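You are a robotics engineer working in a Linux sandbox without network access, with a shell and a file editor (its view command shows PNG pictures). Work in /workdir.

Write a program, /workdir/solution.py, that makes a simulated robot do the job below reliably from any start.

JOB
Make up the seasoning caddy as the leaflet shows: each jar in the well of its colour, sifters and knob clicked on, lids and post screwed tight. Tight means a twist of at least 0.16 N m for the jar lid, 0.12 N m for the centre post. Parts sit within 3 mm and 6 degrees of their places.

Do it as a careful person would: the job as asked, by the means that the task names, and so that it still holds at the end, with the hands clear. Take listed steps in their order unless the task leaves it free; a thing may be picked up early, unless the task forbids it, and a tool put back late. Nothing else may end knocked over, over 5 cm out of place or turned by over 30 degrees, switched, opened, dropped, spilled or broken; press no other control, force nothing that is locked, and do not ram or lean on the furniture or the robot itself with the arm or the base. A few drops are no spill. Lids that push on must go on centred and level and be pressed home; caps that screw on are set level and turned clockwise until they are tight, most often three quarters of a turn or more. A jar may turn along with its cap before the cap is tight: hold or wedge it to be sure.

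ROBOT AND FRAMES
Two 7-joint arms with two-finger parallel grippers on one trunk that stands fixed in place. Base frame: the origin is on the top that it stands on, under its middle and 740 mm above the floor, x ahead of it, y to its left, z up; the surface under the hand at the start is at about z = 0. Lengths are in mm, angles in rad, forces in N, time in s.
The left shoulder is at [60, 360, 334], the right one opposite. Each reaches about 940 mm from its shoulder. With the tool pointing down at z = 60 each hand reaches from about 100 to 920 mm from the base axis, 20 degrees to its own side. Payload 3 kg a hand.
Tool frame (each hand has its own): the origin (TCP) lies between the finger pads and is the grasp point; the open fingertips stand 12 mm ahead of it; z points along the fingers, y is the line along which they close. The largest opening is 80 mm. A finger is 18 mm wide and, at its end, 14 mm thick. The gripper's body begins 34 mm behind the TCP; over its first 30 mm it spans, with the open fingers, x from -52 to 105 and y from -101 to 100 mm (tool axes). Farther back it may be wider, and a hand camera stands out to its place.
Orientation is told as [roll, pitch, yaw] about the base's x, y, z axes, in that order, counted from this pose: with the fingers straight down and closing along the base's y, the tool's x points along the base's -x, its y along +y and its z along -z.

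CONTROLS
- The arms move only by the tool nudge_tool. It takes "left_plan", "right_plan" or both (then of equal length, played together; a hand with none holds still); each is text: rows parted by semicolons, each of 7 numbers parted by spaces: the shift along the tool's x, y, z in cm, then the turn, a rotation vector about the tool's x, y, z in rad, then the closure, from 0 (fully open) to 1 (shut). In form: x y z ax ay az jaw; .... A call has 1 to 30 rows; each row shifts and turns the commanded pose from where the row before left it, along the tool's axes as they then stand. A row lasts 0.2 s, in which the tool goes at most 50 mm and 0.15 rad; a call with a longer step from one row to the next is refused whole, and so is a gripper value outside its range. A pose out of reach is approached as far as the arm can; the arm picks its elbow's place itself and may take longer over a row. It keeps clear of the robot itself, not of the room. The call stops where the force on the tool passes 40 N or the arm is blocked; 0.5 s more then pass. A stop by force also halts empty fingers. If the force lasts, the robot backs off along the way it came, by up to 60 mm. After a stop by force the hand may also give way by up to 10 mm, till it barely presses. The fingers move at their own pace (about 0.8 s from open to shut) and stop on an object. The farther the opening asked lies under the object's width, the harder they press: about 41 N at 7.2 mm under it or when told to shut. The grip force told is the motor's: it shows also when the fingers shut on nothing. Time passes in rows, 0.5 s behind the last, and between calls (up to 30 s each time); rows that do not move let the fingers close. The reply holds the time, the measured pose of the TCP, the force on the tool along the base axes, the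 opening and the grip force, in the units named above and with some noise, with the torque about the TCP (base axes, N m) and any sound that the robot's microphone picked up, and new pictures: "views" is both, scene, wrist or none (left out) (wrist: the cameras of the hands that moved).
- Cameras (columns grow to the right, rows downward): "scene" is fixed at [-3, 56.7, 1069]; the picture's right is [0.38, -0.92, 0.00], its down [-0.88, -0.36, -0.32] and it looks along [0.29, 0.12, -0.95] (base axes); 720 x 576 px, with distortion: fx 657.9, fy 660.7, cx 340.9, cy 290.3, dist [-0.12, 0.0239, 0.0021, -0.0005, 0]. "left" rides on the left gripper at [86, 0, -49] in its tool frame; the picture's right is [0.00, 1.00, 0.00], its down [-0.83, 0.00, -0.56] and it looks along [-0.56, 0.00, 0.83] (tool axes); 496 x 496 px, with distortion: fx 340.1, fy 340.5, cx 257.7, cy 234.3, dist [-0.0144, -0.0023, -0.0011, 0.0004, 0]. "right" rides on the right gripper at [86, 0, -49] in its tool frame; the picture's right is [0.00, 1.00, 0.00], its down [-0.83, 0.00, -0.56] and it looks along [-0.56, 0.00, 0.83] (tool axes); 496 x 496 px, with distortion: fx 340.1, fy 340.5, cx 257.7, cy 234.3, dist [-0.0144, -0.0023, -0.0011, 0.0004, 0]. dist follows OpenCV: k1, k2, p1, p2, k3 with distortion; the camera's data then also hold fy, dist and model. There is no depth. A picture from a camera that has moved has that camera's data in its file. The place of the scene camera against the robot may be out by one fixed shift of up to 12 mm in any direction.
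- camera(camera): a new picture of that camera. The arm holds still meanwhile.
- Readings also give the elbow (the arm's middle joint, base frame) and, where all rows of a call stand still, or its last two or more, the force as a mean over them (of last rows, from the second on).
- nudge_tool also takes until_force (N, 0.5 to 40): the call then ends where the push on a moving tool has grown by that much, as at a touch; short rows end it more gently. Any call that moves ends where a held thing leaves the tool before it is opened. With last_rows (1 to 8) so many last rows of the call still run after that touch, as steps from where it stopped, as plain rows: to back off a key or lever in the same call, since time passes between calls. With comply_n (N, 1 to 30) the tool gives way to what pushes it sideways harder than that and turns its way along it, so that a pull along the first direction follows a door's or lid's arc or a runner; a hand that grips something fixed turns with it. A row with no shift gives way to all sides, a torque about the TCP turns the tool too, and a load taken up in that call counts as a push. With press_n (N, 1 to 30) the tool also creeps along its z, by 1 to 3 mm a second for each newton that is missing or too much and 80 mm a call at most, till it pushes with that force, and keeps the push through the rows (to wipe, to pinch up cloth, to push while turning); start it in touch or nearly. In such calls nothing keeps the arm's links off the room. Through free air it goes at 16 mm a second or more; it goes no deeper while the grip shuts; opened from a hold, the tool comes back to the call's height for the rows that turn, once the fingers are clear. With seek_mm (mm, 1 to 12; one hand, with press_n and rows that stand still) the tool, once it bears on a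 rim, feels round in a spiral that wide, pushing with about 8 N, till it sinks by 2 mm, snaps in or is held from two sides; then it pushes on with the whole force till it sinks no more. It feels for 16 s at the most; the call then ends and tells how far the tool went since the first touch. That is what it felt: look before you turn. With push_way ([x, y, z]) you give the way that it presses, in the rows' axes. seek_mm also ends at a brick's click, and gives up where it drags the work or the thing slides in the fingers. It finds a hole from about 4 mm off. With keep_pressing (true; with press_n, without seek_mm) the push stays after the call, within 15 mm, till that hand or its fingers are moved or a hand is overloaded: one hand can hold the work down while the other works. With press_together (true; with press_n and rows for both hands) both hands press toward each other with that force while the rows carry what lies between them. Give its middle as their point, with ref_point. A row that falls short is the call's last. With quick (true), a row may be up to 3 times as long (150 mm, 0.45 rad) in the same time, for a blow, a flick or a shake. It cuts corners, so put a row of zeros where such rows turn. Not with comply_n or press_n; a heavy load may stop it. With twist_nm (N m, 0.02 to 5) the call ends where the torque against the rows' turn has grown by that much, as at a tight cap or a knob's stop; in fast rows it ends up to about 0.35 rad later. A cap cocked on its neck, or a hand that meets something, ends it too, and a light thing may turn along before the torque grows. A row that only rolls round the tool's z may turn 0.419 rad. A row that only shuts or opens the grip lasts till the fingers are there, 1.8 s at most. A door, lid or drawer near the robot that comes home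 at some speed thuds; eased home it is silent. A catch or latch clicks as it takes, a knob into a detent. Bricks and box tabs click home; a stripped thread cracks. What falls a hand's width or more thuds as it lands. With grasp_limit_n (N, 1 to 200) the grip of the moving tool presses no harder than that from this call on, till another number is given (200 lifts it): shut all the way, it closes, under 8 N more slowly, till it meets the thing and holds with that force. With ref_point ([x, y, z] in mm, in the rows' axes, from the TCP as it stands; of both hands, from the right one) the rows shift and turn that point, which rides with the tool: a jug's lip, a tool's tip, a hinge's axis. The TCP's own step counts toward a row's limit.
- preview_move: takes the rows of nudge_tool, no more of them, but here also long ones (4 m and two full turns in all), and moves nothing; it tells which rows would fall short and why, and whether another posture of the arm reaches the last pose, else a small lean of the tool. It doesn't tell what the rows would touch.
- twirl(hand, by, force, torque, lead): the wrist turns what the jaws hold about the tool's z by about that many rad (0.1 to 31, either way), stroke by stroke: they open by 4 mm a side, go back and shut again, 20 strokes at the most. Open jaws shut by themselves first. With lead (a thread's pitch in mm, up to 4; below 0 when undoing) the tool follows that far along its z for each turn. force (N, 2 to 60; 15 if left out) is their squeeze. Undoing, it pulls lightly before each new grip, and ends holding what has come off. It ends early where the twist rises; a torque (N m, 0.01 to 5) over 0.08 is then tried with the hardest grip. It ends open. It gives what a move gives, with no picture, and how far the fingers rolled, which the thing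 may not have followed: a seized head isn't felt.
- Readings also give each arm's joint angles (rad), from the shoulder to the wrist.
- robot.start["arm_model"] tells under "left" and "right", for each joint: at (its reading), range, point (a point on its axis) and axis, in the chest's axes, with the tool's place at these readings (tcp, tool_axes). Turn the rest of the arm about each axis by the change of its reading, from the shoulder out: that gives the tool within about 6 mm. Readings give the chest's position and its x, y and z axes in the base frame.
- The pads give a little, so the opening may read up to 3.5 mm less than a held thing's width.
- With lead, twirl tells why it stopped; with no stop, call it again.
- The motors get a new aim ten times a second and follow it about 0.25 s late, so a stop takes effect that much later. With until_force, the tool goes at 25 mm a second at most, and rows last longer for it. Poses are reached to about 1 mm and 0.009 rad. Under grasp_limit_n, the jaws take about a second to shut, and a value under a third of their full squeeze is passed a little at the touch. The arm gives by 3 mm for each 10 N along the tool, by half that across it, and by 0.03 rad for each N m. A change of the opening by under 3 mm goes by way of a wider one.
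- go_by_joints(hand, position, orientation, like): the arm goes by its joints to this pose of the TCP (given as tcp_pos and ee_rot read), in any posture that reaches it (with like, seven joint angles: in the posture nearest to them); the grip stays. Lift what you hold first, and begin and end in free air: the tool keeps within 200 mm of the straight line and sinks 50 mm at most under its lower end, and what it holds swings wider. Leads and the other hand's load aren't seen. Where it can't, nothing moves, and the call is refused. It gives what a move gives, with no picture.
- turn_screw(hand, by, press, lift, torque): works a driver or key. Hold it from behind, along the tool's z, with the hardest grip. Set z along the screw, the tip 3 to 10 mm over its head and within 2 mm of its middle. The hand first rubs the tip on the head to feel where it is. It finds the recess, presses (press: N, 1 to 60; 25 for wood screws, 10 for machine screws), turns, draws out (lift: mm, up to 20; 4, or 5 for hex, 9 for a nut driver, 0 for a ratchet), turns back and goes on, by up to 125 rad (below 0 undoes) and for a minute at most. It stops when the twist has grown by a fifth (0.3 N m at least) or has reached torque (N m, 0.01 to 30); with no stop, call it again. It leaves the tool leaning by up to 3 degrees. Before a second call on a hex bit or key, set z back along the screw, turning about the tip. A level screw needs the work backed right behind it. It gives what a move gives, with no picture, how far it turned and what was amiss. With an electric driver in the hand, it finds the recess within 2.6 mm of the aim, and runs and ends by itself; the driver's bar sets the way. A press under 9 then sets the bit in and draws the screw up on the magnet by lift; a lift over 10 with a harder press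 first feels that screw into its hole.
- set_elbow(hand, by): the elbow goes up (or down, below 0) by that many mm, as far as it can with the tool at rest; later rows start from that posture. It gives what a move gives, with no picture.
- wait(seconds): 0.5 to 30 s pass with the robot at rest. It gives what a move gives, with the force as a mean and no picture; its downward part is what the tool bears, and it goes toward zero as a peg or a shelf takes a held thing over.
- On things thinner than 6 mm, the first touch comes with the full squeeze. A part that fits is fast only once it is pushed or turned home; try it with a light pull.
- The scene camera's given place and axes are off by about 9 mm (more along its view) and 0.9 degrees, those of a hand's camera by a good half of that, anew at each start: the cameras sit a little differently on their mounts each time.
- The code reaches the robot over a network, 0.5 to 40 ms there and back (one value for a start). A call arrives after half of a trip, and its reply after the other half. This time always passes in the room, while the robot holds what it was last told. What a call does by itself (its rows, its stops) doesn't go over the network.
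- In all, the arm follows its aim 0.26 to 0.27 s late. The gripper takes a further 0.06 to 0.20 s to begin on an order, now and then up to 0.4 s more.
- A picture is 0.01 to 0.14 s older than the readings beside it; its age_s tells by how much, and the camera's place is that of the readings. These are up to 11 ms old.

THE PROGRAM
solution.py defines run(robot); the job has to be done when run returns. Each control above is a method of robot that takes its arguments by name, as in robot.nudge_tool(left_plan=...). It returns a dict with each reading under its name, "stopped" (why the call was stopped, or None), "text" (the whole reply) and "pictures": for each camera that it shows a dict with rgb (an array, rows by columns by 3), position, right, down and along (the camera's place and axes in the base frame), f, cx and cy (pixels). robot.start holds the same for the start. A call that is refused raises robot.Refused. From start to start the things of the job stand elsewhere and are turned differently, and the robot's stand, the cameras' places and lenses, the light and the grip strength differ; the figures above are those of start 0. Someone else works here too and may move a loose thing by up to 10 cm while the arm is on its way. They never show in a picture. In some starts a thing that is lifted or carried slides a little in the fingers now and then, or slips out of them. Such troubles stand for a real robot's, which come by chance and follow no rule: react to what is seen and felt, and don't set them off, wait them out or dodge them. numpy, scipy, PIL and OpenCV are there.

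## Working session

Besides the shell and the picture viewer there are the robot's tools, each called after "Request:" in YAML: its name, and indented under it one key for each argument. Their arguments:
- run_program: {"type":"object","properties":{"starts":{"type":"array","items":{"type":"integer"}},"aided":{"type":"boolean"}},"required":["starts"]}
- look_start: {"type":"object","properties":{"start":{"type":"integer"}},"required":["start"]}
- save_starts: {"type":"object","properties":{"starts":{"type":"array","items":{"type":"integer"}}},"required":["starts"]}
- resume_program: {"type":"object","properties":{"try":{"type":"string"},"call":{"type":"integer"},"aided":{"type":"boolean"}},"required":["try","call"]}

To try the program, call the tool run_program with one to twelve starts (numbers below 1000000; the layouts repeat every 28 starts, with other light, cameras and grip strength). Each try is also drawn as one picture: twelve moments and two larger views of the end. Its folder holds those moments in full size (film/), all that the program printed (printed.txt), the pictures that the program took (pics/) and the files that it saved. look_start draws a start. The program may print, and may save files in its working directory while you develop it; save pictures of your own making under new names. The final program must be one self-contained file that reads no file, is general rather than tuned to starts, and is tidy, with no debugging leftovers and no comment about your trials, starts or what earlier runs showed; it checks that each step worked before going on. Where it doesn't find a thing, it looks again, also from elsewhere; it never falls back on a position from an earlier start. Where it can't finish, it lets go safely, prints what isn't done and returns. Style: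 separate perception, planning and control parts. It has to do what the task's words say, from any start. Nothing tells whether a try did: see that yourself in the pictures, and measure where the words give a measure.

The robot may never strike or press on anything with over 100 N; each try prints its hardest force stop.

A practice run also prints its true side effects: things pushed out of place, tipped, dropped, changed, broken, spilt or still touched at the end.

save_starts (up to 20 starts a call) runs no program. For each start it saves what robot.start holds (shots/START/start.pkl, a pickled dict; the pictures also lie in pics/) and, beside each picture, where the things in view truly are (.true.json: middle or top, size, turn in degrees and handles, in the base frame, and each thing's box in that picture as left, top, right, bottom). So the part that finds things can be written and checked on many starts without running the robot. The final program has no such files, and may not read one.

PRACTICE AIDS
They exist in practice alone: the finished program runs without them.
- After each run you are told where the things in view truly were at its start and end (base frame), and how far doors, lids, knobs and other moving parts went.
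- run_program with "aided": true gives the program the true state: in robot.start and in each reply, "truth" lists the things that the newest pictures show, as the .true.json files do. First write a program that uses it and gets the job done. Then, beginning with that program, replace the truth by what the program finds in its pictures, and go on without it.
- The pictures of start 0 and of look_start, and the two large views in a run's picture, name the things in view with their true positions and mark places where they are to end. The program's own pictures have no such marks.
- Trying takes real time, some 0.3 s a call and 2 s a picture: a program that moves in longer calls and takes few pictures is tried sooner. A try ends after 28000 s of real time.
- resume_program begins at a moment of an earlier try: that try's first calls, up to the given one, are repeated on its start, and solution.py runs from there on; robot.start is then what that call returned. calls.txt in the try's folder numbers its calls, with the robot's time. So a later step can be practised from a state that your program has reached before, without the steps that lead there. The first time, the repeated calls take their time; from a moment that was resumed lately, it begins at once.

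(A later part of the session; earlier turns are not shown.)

```bash
cd /workdir; cat src/s4b_plan.py
```

```text
# ======================================================================================================
# Planning: grasps, and which part goes where next
# ======================================================================================================

WIDTH = {"jar": 43.6, "sifter": 38.0, "lid": 46.0, "post": 21.3, "knob": 37.2}          # between the pads
OPENING = {kind: width + 15 for kind, width in WIDTH.items()}
GRASP_HEIGHTS = {"jar": (70, 50, 30), "sifter": (14,), "lid": (15,), "post": (112, 80, 45), "knob": (19,)}
APPROACH, HOVER = 55.0, 42.0                # the hand comes from so far along its fingers; a load from so high
UPRIGHT_REACH = (312.0, 755.0)              # from a shoulder's axis, where the hand works well pointing down


class Grasp(NamedTuple):
    """A way to hold a part across its y axis: the TCP's z in its frame, the hand's tilt, the TCP's x."""
    height: float
    tilt: float
    aside: float = 0.0

    @property
    def tool(self):
        return shift([self.aside, 0, self.height]) @ rot_y(self.tilt) @ TOOL_DOWN


@lru_cache
def grasps_of(name, style):
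    """The grasps of a part that leave it clear of the gripper's body.

    Styles: "fitting" for its seat; "wide" and "low" to stand it up; "across" to leave it lying; "foot" if it
    is upside down.  Low grasps may be off the middle.
    """
    kind = name.split()[-1]
    shape, heights = SHAPES[name], GRASP_HEIGHTS[kind]
    heights, tilts = {
        "fitting": (heights[:1], np.array([0] if kind in ("sifter", "lid") else [0, 1, -1, 2, -2]) * 0.2),
        "wide": (heights[:1], np.arange(-5, 6) * 0.2),
        "low": (heights, np.arange(-8, 9) * 0.15),
        "across": (heights, [way * (np.pi / 2 + 0.3 * step) for way in (1, -1) for step in range(-3, 4)]),
        "foot": ([shape.height - heights[0]], np.pi + np.arange(-5, 6) * 0.2)}[style]
    asides = np.array([0, 1, -1] if style == "low" else [0]) * (12.0 if shape.square else 6.0)
    grasps = [Grasp(*way) for way in product(heights, tilts, asides)]
    return [grasp for grasp in grasps if place(inverse(grasp.tool), shape.cloud)[:, 2].min() > -31]


def opening_for(part):
    """How wide the fingers come to a part; a lying jar may be rolled on to a corner."""
    return OPENING[part.kind] + 7 * (part.lies and part.shape.square)


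def fingertips(tools, opening):
    return place(tools, grid([-9, 9], np.array([-12, 0, 0, 12]) + np.array([-1, -1, 1, 1]) * opening / 2, [12]))


def clear_of_floor(tools, part):
    """Tool poses lifted until the open fingertips stay above what the part lies on."""
    lowest = fingertips(tools, opening_for(part))[..., 2].min(-1)
    return shift(np.maximum(0, max(part.floor, 0) + 1 - lowest)[..., None] * UP) @ tools


def straight(tool, offset, steps=4):
    """Tool poses along a shift given in base axes."""
    return shift(np.linspace(0, 1, steps + 1)[1:, None] * offset) @ tool


def beyond_reach(points, hands=HANDS):
    """By how much places lie outside the rings in which the hands work pointing down, or in the other arm's lee."""
    beyond = []
    for hand in hands:
        reach, other = (spot[..., :2] - SHOULDER[hand][:2] for spot in (points, SHOULDER[other_hand(hand)]))
        radius = length(reach)
        passing = length(reach * np.clip(reach @ other / radius ** 2, 0, 1)[..., None] - other)
        beyond.append(np.max([UPRIGHT_REACH[0] - radius, radius - UPRIGHT_REACH[1], 275 - passing], 0))
    return np.maximum(0, np.min(beyond, 0))


@dataclass(eq=False)
class Hold:
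    """One hand at a part that rests somewhere."""
    hand: str
    grasp: Grasp
    pose: np.ndarray            # the part's, turned by its symmetry to suit the grasp
    tool: np.ndarray
    joints: np.ndarray
    approach: np.ndarray        # the posture drawn back along the fingers
    exit: list                  # the shifts that take the part out of its place
    hover: np.ndarray           # the posture at their end
    cost: float

    def cost_after(self, other):
        return self.cost + 0.2 * abs(self.joints - other.joints).max()


@dataclass(eq=False)
class Move:
    """A part to pick up, and where it is to go: a seat, a spot on the table, or (with no puts) the other hand."""
    part: Part
    pick: Hold
    puts: list = ()             # the holds that would do at the goal, the best first
    seat: Seat = None

    @property
    def cost(self):
        return self.pick.cost + sum(put.cost_after(self.pick) for put in self.puts[:1])


def cheapest(options):
    return min(options, key=lambda option: option.cost, default=None)


def paired(part, picks, puts, seat=None):
    moves = [Move(part, pick, sorted((put for put in puts if put.grasp == pick.grasp),
                                     key=lambda put: put.cost_after(pick)), seat) for pick in picks]
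    return [move for move in moves if move.puts]


def way_out(room, joints, tool, part, cramped):
    """The shifts that free a gripped part, and the posture at their end; a cramped one may first go aside."""
    rise = HOVER * UP
    asides = place(rot_z(np.arange(8) * TURN / 8), np.array([[55, 0, BOARD + 2]]))[:, 0] if cramped else []
    for shifts in [[rise]] + [[aside, rise] for aside in sorted(asides, key=lambda aside: aside @ tool[:3, 2])]:
        motions = np.eye(4)[None]
        for offset in shifts:
            motions = np.concatenate([motions, straight(motions[-1], offset)])
        gaps = room.gap(carry_balls(motions, part.balls()))
        if gaps.min() > min(gaps[0] - 3, 0):
            path = room.free_path(joints, motions[1:] @ tool, WIDTH[part.kind])
            if len(path) == len(motions) - 1:
                return shifts, path[-1]
    return None


def pushing_poses(part, way, floor):
    """Tool poses from which the shut fingers, and they alone, meet a part when they go this way."""
    cloud, tree = part.cloud(), cKDTree(part.cloud())
    yaw, tilt = grid(np.arange(16) * TURN / 16, [0, 0.3, 0.6, 0.75, 0.9]).T
    turns = rot_z(yaw) @ rot_y(tilt) @ TOOL_DOWN
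    tips = fingertips(turns, 0)
    turns = shift(-np.c_[tips.mean(1)[:, :2], tips[..., 2].min(1)]) @ turns
    heights = [floor + 3] + [cloud[:, 2].max() - 14] * int(part.lies)
    back, aside, height = grid([8, 15, 22], [-25, 0, 25] if part.lies else [0], heights).T[..., None]
    behind = part.middle * [1, 1, 0] + way * ((cloud - part.middle) @ way).min()
    tools = (shift(behind - back * way + aside * np.cross(UP, way) + height * UP)[:, None] @ turns).reshape(-1, 4, 4)
    balls = carry_balls(shift(14 * way) @ tools, hand_balls(0))
    gaps = tree.query(balls[..., :3], distance_upper_bound=40)[0] - balls[..., 3]
    return tools[(gaps[:, :len(HAND_BALLS)].min(1) > 0) & (gaps[:, len(HAND_BALLS):].min(1) < -3)]


class Planner:
    """Chooses holds and moves for one arm at a time; the other one waits in its rest posture."""

    def __init__(self, scene, joints_of):
        self.scene, self.joints_of = scene, joints_of
        self.rest = dict.fromkeys(HANDS)
        self.barred = {hand: [] for hand in HANDS}      # postures that have not worked out

    def room(self, hand, without=(), other_joints=None, cramped=None):
        """The room for one arm; it has smaller margins round a cramped part."""
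        other_joints = self.rest[other_hand(hand)] if other_joints is None else other_joints
        margins = (8, self.scene.floors_near(cramped.middle, 110).max()) if cramped else ()
        return Room(hand, self.scene.points(without), self.scene.walls, other_joints, self.barred[hand], *margins)

    def holds(self, hand, part, grasps, without, near=None, each=2, cramped=False):
        """The best ways, `each` for every grasp, in which a hand can be at a part and take it away.

        A cramped jar may be met askew.
        """
        if length(part.middle - SHOULDER[hand]) > 1020:
            return []
        room, opening = self.room(hand, without, cramped=cramped and part), opening_for(part)
        if part.shape.square:
            ways = grid(np.arange(4) * TURN / 4, [0, 0.3, -0.3] if cramped else [0], range(len(grasps)))
        else:
            level_y = np.arctan2(part.pose[2, 1], part.pose[2, 0])
            ways = grid(level_y + np.arange(24) * TURN / 24, [0], range(len(grasps)))
        turns, skews, indices = ways[:, 0], ways[:, 1], ways[:, 2].astype(int)
        poses = part.pose @ rot_z(turns)
        exact = poses @ rot_z(skews) @ np.array([grasp.tool for grasp in grasps])[indices]
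        tools = clear_of_floor(exact, part)
        lift = (tools - exact)[:, 2, 3]
        usable = np.flatnonzero((lift < (4.5 if part.kind == "sifter" else 8)) & (tools[:, 2, 2] < -0.35))
        gaps = room.hand_gap(tools[usable, None] @ shift(-UP * np.linspace(0, APPROACH, 4)[:, None]), opening).min(1)
        usable, gaps = usable[gaps > 1.5], gaps[gaps > 1.5]
        tips = fingertips(tools, opening)
        on_board = tips[..., 2] < self.scene.table.lookup(ndimage.maximum_filter(self.scene.floor, 3), tips)
        costs, postures = room.best_postures(tools[usable], near)
        _, tilts, asides = np.array(grasps)[indices].T
        unsure = 6 * on_board.mean(1) + lift / 4 + 10 * abs(skews) + 3 * (asides != 0)
        unsure += 20 * abs(tilts) * (part.floor > CADDY_TOP - 5)
        costs += np.maximum(0, 14 - gaps) / 4 + (unsure + 5 * (1 + tools[:, 2, 2]) + 8 * abs(tools[:, 2, 1]))[usable]
        found = []
        for cost, joints, i in sorted(zip(costs, postures, usable), key=lambda option: option[0]):
            grasp, tool = grasps[indices[i]], tools[i]
            if np.isfinite(cost) and sum(hold.grasp == grasp for hold in found) < each and len(found) < 16:
                back = room.free_path(joints, straight(tool, -APPROACH * tool[:3, 2]), opening)
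                out = len(back) == 4 and way_out(room, joints, tool, part, cramped)
                if out:
                    found.append(Hold(hand, grasp, poses[i], tool, joints, back[-1], *out, cost + len(out[0])))
        return found

    def picks(self, hand, part, style, ignoring=(), **manner):
        without = self.scene.pile(part) + list(ignoring)
        return self.holds(hand, part, grasps_of(part.name, style), without, self.joints_of(hand), **manner)

    def seat_holds(self, hand, seat):
        return self.holds(hand, Part(seat.name, seat.pose), grasps_of(seat.name, "fitting"), seat.base.stack(), each=4)

    def middle_in_reach(self):
        """Whether a hand that points straight down can fit the post."""
        seat, = seats_for("post", self.scene.parts)
        return any(hold.grasp.tilt == 0 for hand in HANDS for hold in self.seat_holds(hand, seat))

    def direct_moves(self, part, puts, ignoring=()):
        """The moves of a level part straight to a seat; `puts` maps a hand and a seat to its holds there."""
        moves = []
        for hand in HANDS if part.stands else ():
            seats = [seat for other, seat in puts if other == hand and seat.name == part.name]
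            picks = self.picks(hand, part, "fitting", ignoring, each=3) if seats else []
            moves += [move for seat in seats for move in paired(part, picks, puts[hand, seat], seat)]
        return moves

    def spots(self, part, hand, room_needed, shunned):
        """Free spots, the handiest first, where a hand may leave a part."""
        spots, room = self.scene.free_spots([part])
        cost = (beyond_reach(spots, [hand]) / 60 + beyond_reach(spots) / 20 - np.minimum(room, 110) / 40
                + length(spots - part.middle) / 500 + np.maximum(0, spots[:, 0] - 450) / 100
                + np.maximum(0, 290 - length(spots - shunned[:, None])).sum(0) / 50)
        usable = (room > room_needed) & (beyond_reach(spots) < 30)
        chosen = []
        for spot in spots[usable][np.argsort(cost[usable])]:
            if len(chosen) < 14 and all(length(spot - other) > 90 for other in chosen):
                chosen.append(spot)
        return chosen

    def table_holds(self, hand, part, grasps, useful=lambda there: True, upright=True, shunned=()):
        """Holds that leave a part on a free spot of the table where it is of use; upright, or leaning as it does."""
        poses = rot_z(np.arange(3 if part.shape.square else 1) * np.pi / 6)
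        if not upright:
            poses = rot_z(np.arange(8) * TURN / 8) @ shift(-np.r_[part.middle[:2], part.floor]) @ part.pose
        room_needed = 95 if part.lies and not upright else 56
        for spot in self.spots(part, hand, room_needed, np.array([self.scene.caddy.middle, *shunned])):
            found = []
            for there in (Part(part.name, pose) for pose in shift(spot) @ poses):
                holds = self.holds(hand, there, grasps, [part])
                found += holds if holds and useful(Part(part.name, at_rest(there))) else []
            if found:
                return found
        return []

    def relocation(self, part, useful=lambda there: True, shunned=()):
        """A move that stands an ill-placed part on a useful spot, or is a first step to that."""
        if part.pose[2, 2] < -0.5:
            return cheapest([Move(part, pick) for hand in HANDS for pick in self.picks(hand, part, "foot")])

        def can_be_stood_up(there):
            return any(self.picks(hand, there, "wide", [part]) for hand in HANDS)

        as_it_is = [] if part.stands else [("across" if part.lies else "low", False)]
        for style, upright in [("wide", True), ("low", True)] + as_it_is:
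            moves = []
            for hand in HANDS:
                picks = self.picks(hand, part, style, cramped=style != "wide")
                if picks:
                    puts = self.table_holds(hand, part, sorted({pick.grasp for pick in picks}),
                                            can_be_stood_up if style == "across" else useful, upright, shunned)
                    moves += paired(part, picks, puts)
            if moves:
                return cheapest(moves)
        return None

    def clearance(self, part):
        """A move that takes away a loose neighbour which keeps the hands from a part."""
        near = [other for other in self.scene.parts if other is not part and not other.base
                and other.kind != "caddy" and length(other.middle - part.middle) < 200]
        styles = ("foot",) if part.pose[2, 2] < -0.5 else ("low", "across")

        def ways(ignoring):
            return sum(len(self.picks(*way, ignoring, cramped=True)) for way in product(HANDS, [part], styles))

        as_it_is = ways(())
        for blockers in [[other] for other in near] + [near]:
            if ways(blockers) > as_it_is:
                moves = filter(None, (self.relocation(other, shunned=[part.middle]) for other in blockers))
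                return cheapest(moves)
        return None

    def next_move(self, puts):
        """The best move of a loose part towards one of these seats, or None."""
        names = {seat.name for _, seat in puts}
        parts = [part for part in self.scene.parts if part.name in names and not part.base]
        move = cheapest([move for part in parts for move in self.direct_moves(part, puts)])
        for part in parts:
            move = move or self.relocation(part, partial(self.direct_moves, puts=puts, ignoring=[part]))
        for part in parts:
            move = move or self.clearance(part)
        return move

    def ways_off(self, room, part):
        """The free ways over the table that take a part from the robot's stand: how much farther, the motions."""
        for angle in np.arange(16) * TURN / 16:
            motions = shift(np.arange(0, 166, 15)[:, None] * [np.cos(angle), np.sin(angle), 0])
            floors = self.scene.table.lookup(self.scene.floor, place(motions, part.cloud())).max(1)
            gaps, middles = room.gap(carry_balls(motions, part.balls())), place(motions, part.middle[None])[:, 0]
            free = (floors <= floors[0]) & (gaps > min(gaps[0] - 3, 15)) & (middles[:, 0] > min(middles[0, 0] - 1, 40))
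            count = np.argmin(np.r_[free, False])
            gain = np.diff(STAND_TREE.query(middles[[0, count - 1]])[0])[0]
            if gain > 25:
                yield gain, motions[:count]

    def shove(self, part):
        """A hold from which the shut fingers can push or hook a part that no hand can grip out of its corner."""
        holds = []
        for hand in HANDS:
            room, beside = (self.room(hand, without, cramped=part) for without in ([part], ()))
            for gain, motions in self.ways_off(room, part):
                tools = pushing_poses(part, unit(motions[-1, :3, 3]), self.scene.floors_near(part.middle, 60).max())
                tools = tools[beside.hand_gap(tools, 0) > 2.5]
                costs, postures = beside.best_postures(tools, self.joints_of(hand))
                costs += 5 * tools[:, 2, 2] + (tools[:, 2, 3] - gain) / 20
                for i in np.argsort(costs)[:min(np.isfinite(costs).sum(), 4)]:
                    back = straight(np.eye(4), -APPROACH * tools[i, :3, 2])
                    before = beside.free_path(postures[i], back @ tools[i], 0)
                    after = room.free_path(postures[i], np.concatenate([motions, back @ motions[-1]]) @ tools[i], 0)
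                    if len(before) == 4 and len(after) == len(motions) + 4:
                        holds.append(Hold(hand, None, part.pose, tools[i], postures[i], before[-1],
                                          [motions[-1, :3, 3]], after[-1], costs[i]))
        return cheapest(holds)

    def handover(self, giver, name, grasp):
        """Where the other hand can take a part that is held by its foot: the postures of giver and taker."""
        taker, opening = other_hand(giver), OPENING[name.split()[-1]]
        x, y, z, yaw, roll = grid([330, 420, 510], [-80, 0, 80], [400, 470], [-0.6, 0, 0.6], np.arange(8) * TURN / 8).T
        poses = shift(np.c_[x, y, z]) @ rot_z(yaw) @ rot_x(np.sign(SHOULDER[giver][1]) * np.pi / 2) @ rot_z(roll)
        tools = {giver: poses @ grasp, taker: poses @ rot_z(np.pi / 2) @ grasps_of(name, "fitting")[0].tool}
        rooms = {hand: Room(hand, self.scene.points(), self.scene.walls, None, self.barred[hand]) for hand in HANDS}
        costs, joints = zip(*[rooms[hand].best_postures(tools[hand]) for hand in (giver, taker)])
        for i in np.argsort(sum(costs))[:40]:
            tool, beside_giver = tools[taker][i], self.room(taker, (), joints[0][i])
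            path = rooms[taker].free_path(joints[1][i], straight(tool, -90 * tool[:3, 2]), opening)
            if np.isfinite(sum(costs)[i]) and len(path) == 4 and beside_giver.arm_gap(path[-1]) > 0:
                return joints[0][i], path[-1]
        raise Trouble(f"the hands cannot meet to turn the {name} over")

    def free_turn(self, hand, part, way):
        """How far the hand can turn about a mounted part's axis from where it is, clockwise if `way` is -1."""
        room, joints = self.room(hand, part.stack()), self.joints_of(hand)
        tools = about(part.middle, rot_z(way * np.arange(1, 31) * 0.1)) @ room.arm.tool(joints)
        return max(0.1 * len(room.free_path(joints, tools, OPENING[part.kind] + 5)) - 0.1, 0)

    def caddy_shifts(self):
        """Straight shifts of the caddy through free room that bring its middle within reach, and no shift."""
        scene, centre = self.scene, self.scene.caddy.pose[:2, 3]
        things = np.r_[scene.points(scene.pile(scene.caddy)), STAND]
        tree = cKDTree(np.r_[things[things[:, 2] < 120], scene.table.cells[scene.floor.ravel() > 0]][:, :2])
        shifts = grid(np.arange(-120, 121, 8), np.arange(-120, 121, 8))
        gaps = tree.query(centre + np.linspace(0, 1, 6)[:, None, None] * shifts)[0] - scene.caddy.shape.half_width
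        free = gaps.min(0) > min(gaps[0, 0] - 1, 8)
        cost = beyond_reach(centre + shifts) + length(shifts) / 5 + np.maximum(0, 20 - gaps[-1]) / 2
        return [np.zeros(3)] + [np.r_[offset, 0] for offset in shifts[free][np.argsort(cost[free])[:7:3]]]

    def caddy_move(self, seats):
        """A way to turn and shift the caddy, by a jar without a lid, so that more of these seats come in reach.

        Returns the jar, the hold on it and the motions (base frame) to go through, or None.
        """
        caddy, places = self.scene.caddy, np.array([seat.pose[:3, 3] for seat in seats])
        places = np.r_[places, [caddy.pose[:3, 3]] * 2]
        carried = self.scene.pile(caddy)
        lidded = [part.stack()[-2] for part in carried if part.kind == "lid"]

        def worth(motions):
            beyond = beyond_reach(place(motions, places))
            return (beyond == 0).sum(-1) - np.minimum(beyond, 150).sum(-1) / 400

        ways = []
        for offset, way in product(self.caddy_shifts(), (1, -1)):
            turns = about(caddy.pose[:3, 3] + offset, rot_z(way * np.arange(0.1, 3.5, 0.1))) @ shift(offset)
            motions = np.concatenate([straight(np.eye(4), offset, int(length(offset) / 10) + 1), turns])
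            idle = length(place(motions, places) - places).max(1) < 30
            ways.append((motions, np.where(idle, -np.inf, worth(motions) - np.arange(len(motions)) / 100)))
        best, option = worth(np.eye(4)) - 0.05, None
        for hand, jar in product(HANDS, [part for part in carried if part.kind == "jar" and part not in lidded]):
            room = self.room(hand, carried)
            for hold, (motions, values) in product(self.picks(hand, jar, "fitting", each=4), ways):
                values = values - hold.cost / 30
                if values.max() > best:
                    path = room.free_path(hold.joints, motions[:values.argmax() + 1] @ hold.tool, OPENING["jar"])
                    for end in np.argsort(-values[:len(path)])[:4]:
                        tool = motions[end] @ hold.tool
                        away = room.free_path(path[end], straight(tool, -APPROACH * tool[:3, 2]), OPENING["jar"])
                        if values[end] > best and len(away) == 4:
                            best, option = values[end], (jar, hold, motions[:end + 1])
        return option
```

```bash
cd /workdir; cat src/s6_skills.py
```

```text
# ======================================================================================================
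# Control: travelling and looking
# ======================================================================================================

CRUISE, BLIND_CRUISE = 120.0, 300.0         # how high the hand and its load travel, after and before the survey
SEARCH_ORDER = [colour + " jar" for colour in COLOURS] + ["post", "knob", "lid", "sifter"]


class Missing(Trouble):
    """A part is not where it was believed to be."""

    def __init__(self, part):
        super().__init__(f"the {part.name} is not where it was")
        self.part = part


class Dropped(Trouble):
    """A part has left the fingers about this place."""

    def __init__(self, part, spot):
        super().__init__(f"the {part.name} slipped out of the fingers")
        self.spot = spot


@dataclass(eq=False)
class Load:
    """A part in a hand; poses are in the tool frame."""
    hand: str
    part: Part
    pose: np.ndarray
    looks_like: np.ndarray      # its pose as the hand's camera made it out
    last_felt: np.ndarray       # where (base frame) the fingers last felt it
    sag: float = 0.0            # how much lower it may hang than it seems to

    @property
    def grasp(self):
        tool = inverse(self.pose)
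        return Grasp(tool[2, 3], np.arctan2(-tool[0, 2], -tool[2, 2]), tool[0, 3])

    def balls(self):
        return carry_balls(self.pose, self.part.shape.balls)


class Scout:
    """Moves the arms through the room, one at a time, and finds things with their cameras."""

    def __init__(self, robot):
        self.rig, self.rng = Rig(robot), np.random.default_rng(0)
        self.scene = Scene(np.concatenate([self.rig.balls(hand) for hand in HANDS]), self.rng)
        self.planner = Planner(self.scene, self.rig.joints)
        pictures = robot.start["pictures"]
        self.cameras = {hand: Camera(inverse(self.rig.tool(hand)) @ given_pose(pictures[hand])) for hand in HANDS}
        self.survey_views = [self.view(hand, pictures[hand]) for hand in HANDS]
        self.cruise, self.parked, self.load = BLIND_CRUISE, set(), None
        self.bumps = {hand: [] for hand in HANDS}       # postures in which an arm has met something unknown

    def view(self, hand, picture=None):
        """A picture of a hand's camera, with what the robot itself and the leaflets hide in it."""
        view = View(picture or self.rig.picture(hand), self.cameras[hand], self.rig.tool(hand))
        fingers = self.rig.balls(hand)[-2 * len(FINGER_BALLS):] + [0, 0, 0, 2]
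        links = ARMS[hand].balls(self.rig.joints(hand))[0][LINK_OF_BALL < 4]
        view.fixed_depth = view.depth_with(np.concatenate([
            fingers, links, self.rig.balls(other_hand(hand)), balls_at(STAND[::3], 10),
            balls_at(self.scene.leaflets, 8)]))
        return view

    def check_load(self):
        load = self.load
        here = self.rig.tool(load.hand)[:3, 3]
        if not self.rig.holds(load.hand):
            raise Dropped(load.part, (load.last_felt + here) / 2)
        load.last_felt = here

    def travel(self, hand, goals):
        """Takes an arm to the first of these postures that it finds a way to; returns that one's index."""
        self.parked.discard(hand)
        load = self.load if self.load and self.load.hand == hand else None
        room, refused = self.planner.room(hand, other_joints=self.rig.joints(other_hand(hand))), []
        for index, goal in [*enumerate(goals[:4])] * 2:
            way = Route(room, self.rig.joints(hand), goal, self.rig.opening(hand), load and load.balls(),
                        self.cruise, refused + self.bumps[hand], self.rng).find()
            for joints in way:
                before = self.rig.joints(hand)
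                try:
                    self.rig.glide(hand, joints)
                except Refusal:
                    refused.append(joints)
                    break
                except Bump:
                    self.bumps[hand].append(self.rig.joints(hand))
                    self.planner.barred[hand].append(goal)
                    self.rig.glide(hand, before)
                    raise
                if load:
                    self.check_load()
                if joints is way[-1]:
                    return index
        self.planner.barred[hand] += list(goals[:4])
        raise Trouble(f"there is no way for the {hand} arm")

    def park(self, hand):
        if hand not in self.parked:
            self.travel(hand, plan_rest(Room(hand, self.scene.points(), self.scene.walls, None)))
            self.parked.add(hand)
            self.planner.rest[hand] = self.rig.joints(hand)

    def go(self, hand, goals):
        self.park(other_hand(hand))
        return self.travel(hand, goals)

    def look(self, target, distances, hands=HANDS, unlike=(), **manner):
        """A view of a place from the first distance that allows one, unlike the given views; or None."""
        eyes = [view.pose[:3, 3] for view in unlike]
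        for distance in distances:
            plans = {hand: plan_look(self.planner.room(hand), self.cameras[hand].mount, np.asarray(target, float),
                                     distance, self.rig.joints(hand), self.rig.opening(hand), eyes, **manner)
                     for hand in hands}
            for hand in sorted(filter(plans.get, hands), key=lambda h: plans[h][0][0] + (h in self.parked)):
                try:
                    self.go(hand, [joints for _, joints in plans[hand]])
                    return self.view(hand)
                except Trouble:
                    continue
        return None

    def look_around(self, target, distances, count, hands=HANDS):
        """Views of a place from several sides."""
        views = []
        for _ in range(count):
            views += filter(None, [self.look(target, distances, hands, views)])
        return views

    def scan(self, rows, distance, first_y):
        """Views of the whole table from above; each hand works outwards as far as it sees the table go on."""
        views = []
        for hand, side in zip(HANDS, (1, -1)):
            for step in range(5):
                y = first_y + side * 250 * (step + (side > 0))
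                _, left, right = self.scene.table.extent()
                if step and not right + 100 < y < left - 30:
                    break
                for x in rows[::(-1) ** step]:
                    views += filter(None, [self.look([x, y, 0], [distance], [hand], floor=self.cruise, steep=2.5)])
                self.scene.map_table(self.survey_views + views)
        self.survey_views += views
        return views

    def survey(self):
        """Maps the table, finds the parts and learns how the cameras sit."""
        for hand, side in (("right", -1), ("left", 1)):
            self.park(other_hand(hand))
            tools = shift([360, side * 330, 430]) @ rot_z(side * np.array([1.2, 1.0, 1.4])) @ TOOL_DOWN
            costs, postures = self.planner.room(hand).best_postures(tools)
            self.go(hand, postures[np.isfinite(costs)])
            self.survey_views.append(self.view(hand))
            self.scene.map_table(self.survey_views)
        self.scan((450, 170), 470, 0)
        views = self.survey_views
        align_cameras(views, list(self.cameras.values()))
        self.scene.map_table(views)
        self.scene.map_leaflets(views)
        if not self.scene.find_caddy(views) and not self.scene.find_caddy(self.scan((310,), 400, -125)):
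            raise Trouble("the caddy is nowhere to be seen")
        for name in SEARCH_ORDER:
            self.scene.find(name, views)
        self.scene.map_clutter(views)
        self.cruise = CRUISE
        self.parked.clear()
        self.scene.calibrate(views + self.close_views("right") + self.close_views("left"), list(self.cameras.values()))
        self.park("right")

    def close_views(self, hand):
        """Views from all round the caddy and a small part, which tell how a hand's camera sits."""
        views = self.look_around(self.scene.caddy.middle, (220, 300, 400), 3, [hand])
        small = [part for part in self.scene.parts if part.stands and part.kind in ("sifter", "lid")]
        for part in sorted(small, key=lambda part: abs(length((part.middle - SHOULDER[hand])[:2]) - 480))[:1]:
            views += self.look_around(part.middle, (160, 220), 3, [hand])
        return views

    def search(self, name, around):
        """Looks for a lacking part near a place, from more and more sides, then all over the table."""
        if around is not None:
            views = []
            for distances in ((220, 300, 380), (220, 300, 380), (320, 400), (420, 500)):
                views += filter(None, [self.look([*around[:2], 20], distances, unlike=views)])
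                if len(views) > 1 and self.scene.find(name, views, around, 60 * len(views)):
                    return
        for rows, first_y in (((330, 90), -125), ((540, 250), -60)):
            if self.scene.find(name, self.scan(rows, 400, first_y)):
                return
        raise Trouble(f"a {name} is nowhere to be seen")

    def find_caddy_again(self, reach):
        for distances in ((260, 340, 420), (400, 480)):
            views = self.look_around(self.scene.caddy.middle, distances, 2)
            if views and self.scene.refind_caddy(views, reach):
                return
        raise Trouble("the caddy is not where it was")


# ======================================================================================================
# Control: handling the parts
# ======================================================================================================

class Fit(NamedTuple):
    """How a kind of part goes on.  Heights count from its final place."""
    entry: float                # where it meets what it goes on
    push: float                 # the force that it gets
    rest: float = 0.0           # where a threaded part rests before it is turned
    pitch: float = 0.0
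    twist: float = 0.0          # the torque (N m) that it gets


FITS = {"jar": Fit(18.0, 6), "sifter": Fit(6.5, 14), "knob": Fit(11.0, 16),
        "lid": Fit(18.6, 5, rest=5.0, pitch=4.0, twist=0.38), "post": Fit(12.0, 5, rest=3.0, pitch=1.0, twist=0.27)}


class Fitter(Scout):
    """Picks parts up and fits them."""

    def reach_for(self, part, hold, shut=False):
        """Brings the open fingers round a part, or the shut ones to it; returns its pose, turned to suit the grasp."""
        hand, top = hold.hand, self.scene.pile(part)[-1]
        before, stood = top.pose, part.stands
        self.rig.set_opening(hand, 0 if shut else opening_for(part))
        self.go(hand, [hold.approach])
        if not self.scene.confirm(top, self.view(hand)):
            raise Missing(part)
        motion = top.pose @ inverse(before)
        tool = clear_of_floor(motion @ hold.tool, part)
        if angle_between(tool, hold.tool) > 0.13 or length((tool - hold.tool)[:3, 3]) > 12 or stood > part.stands:
            raise Trouble(f"the {part.name} lies otherwise than it seemed from afar")
        legs = [(tool @ shift(-UP * back), pace) for back, pace in ((APPROACH - 8, 4), (6, 5), (0, 2))]
        try:
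            if not self.rig.sweep(hand, legs, until_force=5):
                self.rig.trim(hand, tool, 1.0)
            elif self.rig.distance(hand, tool) < 3:
                self.rig.trim(hand, self.rig.tool(hand) @ shift(-1.5 * UP))
            else:
                raise Trouble(f"the fingers met something on their way to the {part.name}")
        except Trouble:
            part.sights = []
            self.planner.barred[hand].append(hold.joints)
            self.rig.sweep(hand, [(tool @ shift(-UP * APPROACH), 8)])
            raise
        return motion @ hold.pose

    def grip(self, hand, part, askew=False):
        self.rig.set_opening(hand, 0)
        if not self.rig.grips(hand, part.kind, askew):
            self.let_go(hand, part.kind)
            raise Missing(part)

    def let_go(self, hand, kind):
        self.rig.set_opening(hand, max(OPENING[kind], self.rig.opening(hand) + 10))
        self.rig.slide(hand, -APPROACH * self.rig.tool(hand)[:3, 2])

    def take_up(self, hand, part, pose):
        """Notes a gripped part as the load: the pads have squared it up and centred it between them."""
        tool = self.rig.tool(hand)
        pose = inverse(tool) @ pose
        pose = turned_onto(pose[:3, 1], np.array([0, 1, 0])) @ pose
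        pose[1, 3] = 0
        self.scene.parts = [other for other in self.scene.parts if other is not part]
        self.load = Load(hand, part, pose, held_pose(part.name, pose, self.view(hand), tool, False), tool[:3, 3])

    def pick(self, part, hold):
        pose = self.reach_for(part, hold)
        self.grip(hold.hand, part, askew=True)
        self.take_up(hold.hand, part, pose)
        for offset in hold.exit:
            self.rig.slide(hold.hand, offset)
        self.check_load()

    def view_past_load(self):
        """A view from the loaded hand; it also shows whether the load has slid in the fingers."""
        load = self.load
        self.check_load()
        view, tool = self.view(load.hand), self.rig.tool(load.hand)
        seen = held_pose(load.part.name, load.looks_like, view, tool)
        slide = seen @ inverse(load.looks_like)
        cloud = place(load.pose, load.part.shape.cloud)
        if length(place(slide, cloud) - cloud).max() > 1.5:
            load.pose, load.looks_like = slide @ load.pose, seen
        view.fixed_depth = view.depth_with(carry_balls(tool, load.balls()))
        return view

    def load_offset(self, pose):
        """From a pose to where the load is."""
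        return (self.rig.tool(self.load.hand) @ self.load.pose - pose)[:3, 3]

    def lower(self, pose, entry, force):
        """Lowers the load till it bears with a force, gently from `entry` above a pose on."""
        load = self.load
        tool, early = pose @ inverse(load.pose), 22 if load.part.shape.height > 50 else 8
        self.rig.trim(load.hand, shift(UP * (entry + early + load.sag)) @ tool)
        near, beyond = (shift(UP * height) @ tool for height in (entry + 3, -9))
        self.rig.sweep(load.hand, [(near, 4), (beyond, max(1.2, (entry + 12) / 16))], until_force=force)
        self.check_load()

    def leave_load(self, pose, base=None):
        part, self.load = self.load.part, None
        part.pose, part.base, part.sights = pose, base, []
        self.scene.parts.append(part)

    def set_down(self, holds=()):
        """Stands the load on a free spot of the table."""
        load = self.load
        holds = holds or sorted(self.planner.table_holds(load.hand, load.part, [load.grasp]), key=lambda h: h.cost)
        if not holds:
            raise Trouble(f"there is no room to put the {load.part.name} down")
        pose = holds[self.go(load.hand, [hold.hover for hold in holds])].pose
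        self.view_past_load()
        self.lower(pose, 4, 4)
        height = self.load_offset(pose)[2]
        if height > load.sag + 7:
            load.sag = height
            self.scene.clutter = np.r_[self.scene.clutter, place(pose, grid([-20, 20], [-20, 20], [10]))]
            self.rig.slide(load.hand, HOVER * UP)
            raise Trouble(f"the {load.part.name} met something above the table")
        self.leave_load(at_rest(Part(load.part.name, pose)))
        self.let_go(load.hand, load.part.kind)

    def shove(self, part, hold):
        """Pushes a part over the table with the shut fingers; returns about where it has gone."""
        hand, rig = hold.hand, self.rig
        self.reach_for(part, hold, shut=True)
        rig.slide(hand, hold.exit[0], 5, until_force=12)
        spot = part.middle + 0.8 * (rig.tool(hand) - hold.tool)[:3, 3]
        self.scene.parts.remove(part)
        self.let_go(hand, part.kind)
        return spot

    def turn_over(self):
        """Hands a load that is held by its foot over to the other hand."""
        load = self.load
        giver, taker, part = load.hand, other_hand(load.hand), load.part
        giving, taking = self.planner.handover(giver, part.name, inverse(load.pose))
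        self.go(giver, [giving])
        self.rig.set_opening(taker, OPENING[part.kind])
        self.travel(taker, [taking])
        self.view_past_load()
        pose = self.rig.tool(giver) @ load.pose @ rot_z(np.pi / 2)
        tool = pose @ grasps_of(part.name, "fitting")[0].tool
        if not self.rig.sweep(taker, [(tool @ shift(-UP * 50), 5), (tool, 4)], until_force=5):
            self.rig.set_opening(taker, 0)
        if not self.rig.grips(taker, part.kind):
            self.let_go(taker, part.kind)
            raise Trouble(f"the {taker} hand could not take the {part.name}")
        self.let_go(giver, part.kind)
        self.take_up(taker, part, pose)

    def sight_seat(self, seat):
        """Checks the seat's place, and the load's, from above the seat."""
        view, scene = self.view_past_load(), self.scene
        if not scene.confirm(seat.base, view):
            if not scene.refind_caddy([view], 12):
                raise Missing(seat.base)
            scene.confirm(seat.base, view)

    def insert(self, pose):
        """Pushes the load into a pose, feeling for the way in if it bears on a rim.  Returns its pose, if it is in."""
        hand, fit = self.load.hand, FITS[self.load.part.kind]
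        clicks = self.load.part.kind in ("sifter", "knob")

        def is_in():
            clicked = any("snap" in sound for sound in self.rig.sounds)
            return clicks and clicked or self.load_offset(pose)[2] < (1.5 if clicks else 3.5)

        self.rig.sounds.clear()
        self.lower(pose, fit.entry - fit.rest, fit.push)
        if is_in():
            return pose
        self.rig.press(hand, max(fit.push, 10), seek_mm=4)
        self.check_load()
        return shift(self.load_offset(pose) * [1, 1, 0]) @ pose if is_in() else None

    def mount(self, seat, holds):
        """Brings the load to its seat, fits it there and lets go."""
        hand, part, fit = self.load.hand, self.load.part, FITS[self.load.part.kind]
        offsets = [inverse(seat.pose) @ hold.pose @ shift(UP * fit.rest) for hold in holds]
        chosen = self.go(hand, [hold.hover for hold in holds])
        for _ in range(2):
            self.sight_seat(seat)
            aim = seat.pose @ offsets[chosen]
            tool = aim @ inverse(self.load.pose)
            if lean(inverse(holds[chosen].tool) @ tool) > 0.12 or not self.rig.grips(hand, part.kind):
                raise Trouble(f"the {part.name} has shifted in the fingers")
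            pose = self.insert(aim)
            if pose is not None:
                self.leave_load(pose, seat.base)
                part.turned, part.slack = 0.0, fit.pitch > 0
                return self.screw(hand, part) if part.slack else self.let_go(hand, part.kind)
            self.rig.slide(hand, UP * max(HOVER - fit.rest - self.load_offset(aim)[2], 10), 6)
        raise Trouble(f"the {part.name} does not go on")

    def grip_anew(self, hand, part, way):
        """Opens the fingers, turns as far as can be about a part on its thread, and grips it again."""
        angle, (_, tilt, yaw) = way * self.planner.free_turn(hand, part, way), angles_of(self.rig.tool(hand))
        grasp = min(grasps_of(part.name, "fitting"), key=lambda grasp: abs(grasp.tilt - tilt))
        self.rig.set_opening(hand, OPENING[part.kind] + 5)
        if grasp.tilt:
            self.rig.turn(hand, part.middle, angle, 0.12)
        else:
            self.rig.roll(hand, -angle)
        self.rig.trim(hand, shift(part.pose[:3, 3]) @ rot_z(yaw + angle) @ grasp.tool, 0.8)
        self.rig.set_opening(hand, 0)
        if not self.rig.grips(hand, part.kind):
            raise Missing(part)

    def stroke(self, hand, part, angle, pace, limit=None):
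        """Turns a part on its thread by up to an angle, clockwise if below 0.  Tells whether the twist met a limit."""
        way, fit, rig = np.sign(angle), FITS[part.kind], self.rig
        if self.planner.free_turn(hand, part, way) < min(abs(angle), 0.5):
            self.grip_anew(hand, part, -way)
        angle, before = way * min(abs(angle), self.planner.free_turn(hand, part, way)), rig.tool(hand)
        options = {"twist_nm": max(limit - rig.torque(hand), 0.1), "press_n": 4} if limit else {}
        stop = rig.turn(hand, part.middle, angle, pace, **options) if abs(angle) > 0.15 else "no room"
        made = -way * angle_between(before, rig.tool(hand))
        sunk = np.clip(np.array([part.turned, part.turned + made]) * fit.pitch / TURN, 0, fit.rest)
        part.pose, part.turned = shift(UP * (sunk[0] - sunk[1])) @ part.pose, part.turned + made
        if "torque" in stop or limit and rig.torque(hand) > limit:
            return True
        if stop or abs(made) < 0.1:
            self.planner.barred[hand].append(rig.joints(hand))
            raise Trouble(f"the {hand} hand cannot turn the {part.name} on from there")
        return False

    def screw(self, hand, part):
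        """Turns a gripped part clockwise, briskly at first and slowly at the end, till it is tight; then lets go."""
        fit, resisted = FITS[part.kind], False
        full = fit.rest / fit.pitch * TURN
        try:
            while part.slack and part.turned < 2 * full:
                if not resisted and part.turned < full - 1.4:
                    resisted = self.stroke(hand, part, part.turned - full + 1, 0.1, 0.6 * fit.twist)
                elif not self.stroke(hand, part, -0.45, 0.015, fit.twist):
                    resisted = False
                elif part.turned > 0.8 * full:
                    part.slack = False
                else:
                    break
            if part.slack:
                self.take_off(hand, part)
                raise Trouble(f"the {part.name} did not sit right on its thread")
        finally:
            if not self.load:
                self.let_go(hand, part.kind)

    def take_off(self, hand, part):
        """Unscrews a gripped part and lifts it; it is the load again if it has come free."""
        part.turned = min(part.turned, 1.2 * FITS[part.kind].rest / FITS[part.kind].pitch * TURN)
        while part.turned > -0.8:
            self.stroke(hand, part, max(part.turned, 0) + 1.2, 0.1)
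        tool = self.rig.tool(hand)
        if self.rig.slide(hand, HOVER * UP, 3, until_force=6):
            self.rig.sweep(hand, [(tool, 3)], until_force=8)
        else:
            part.base, part.slack = None, False
            self.take_up(hand, part, shift(HOVER * UP + part.pose[:3, 3]) @ rot_z(angles_of(tool)[2]))

    def tighten(self, part):
        """Takes hold of a part that was left slack on its thread, and screws it on."""
        hold = cheapest([hold for hand in HANDS for hold in self.planner.picks(hand, part, "fitting", part.stack())])
        if not hold:
            raise Trouble(f"the slack {part.name} is out of reach")
        self.reach_for(part, hold)
        self.grip(hold.hand, part)
        self.screw(hold.hand, part)

    def move_caddy(self, jar, hold, motions):
        """Drags the caddy over the table by a jar in its well."""
        hand = hold.hand
        self.reach_for(jar, hold)
        self.grip(hand, jar)
        start = self.rig.tool(hand)
        tools = np.concatenate([[start], shift(2 * UP) @ motions @ start])
        try:
            self.rig.sweep(hand, [(tool, 10.5) for tool in tools[1:]])
        finally:
            moved = self.rig.tool(hand) @ inverse(start) @ self.scene.caddy.pose
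            yaw = np.arctan2(moved[1, 0], moved[0, 0])
            self.scene.move(self.scene.caddy, shift(moved[:3, 3] * [1, 1, 0]) @ rot_z(yaw))
            self.let_go(hand, "jar")
        self.find_caddy_again(24)
```

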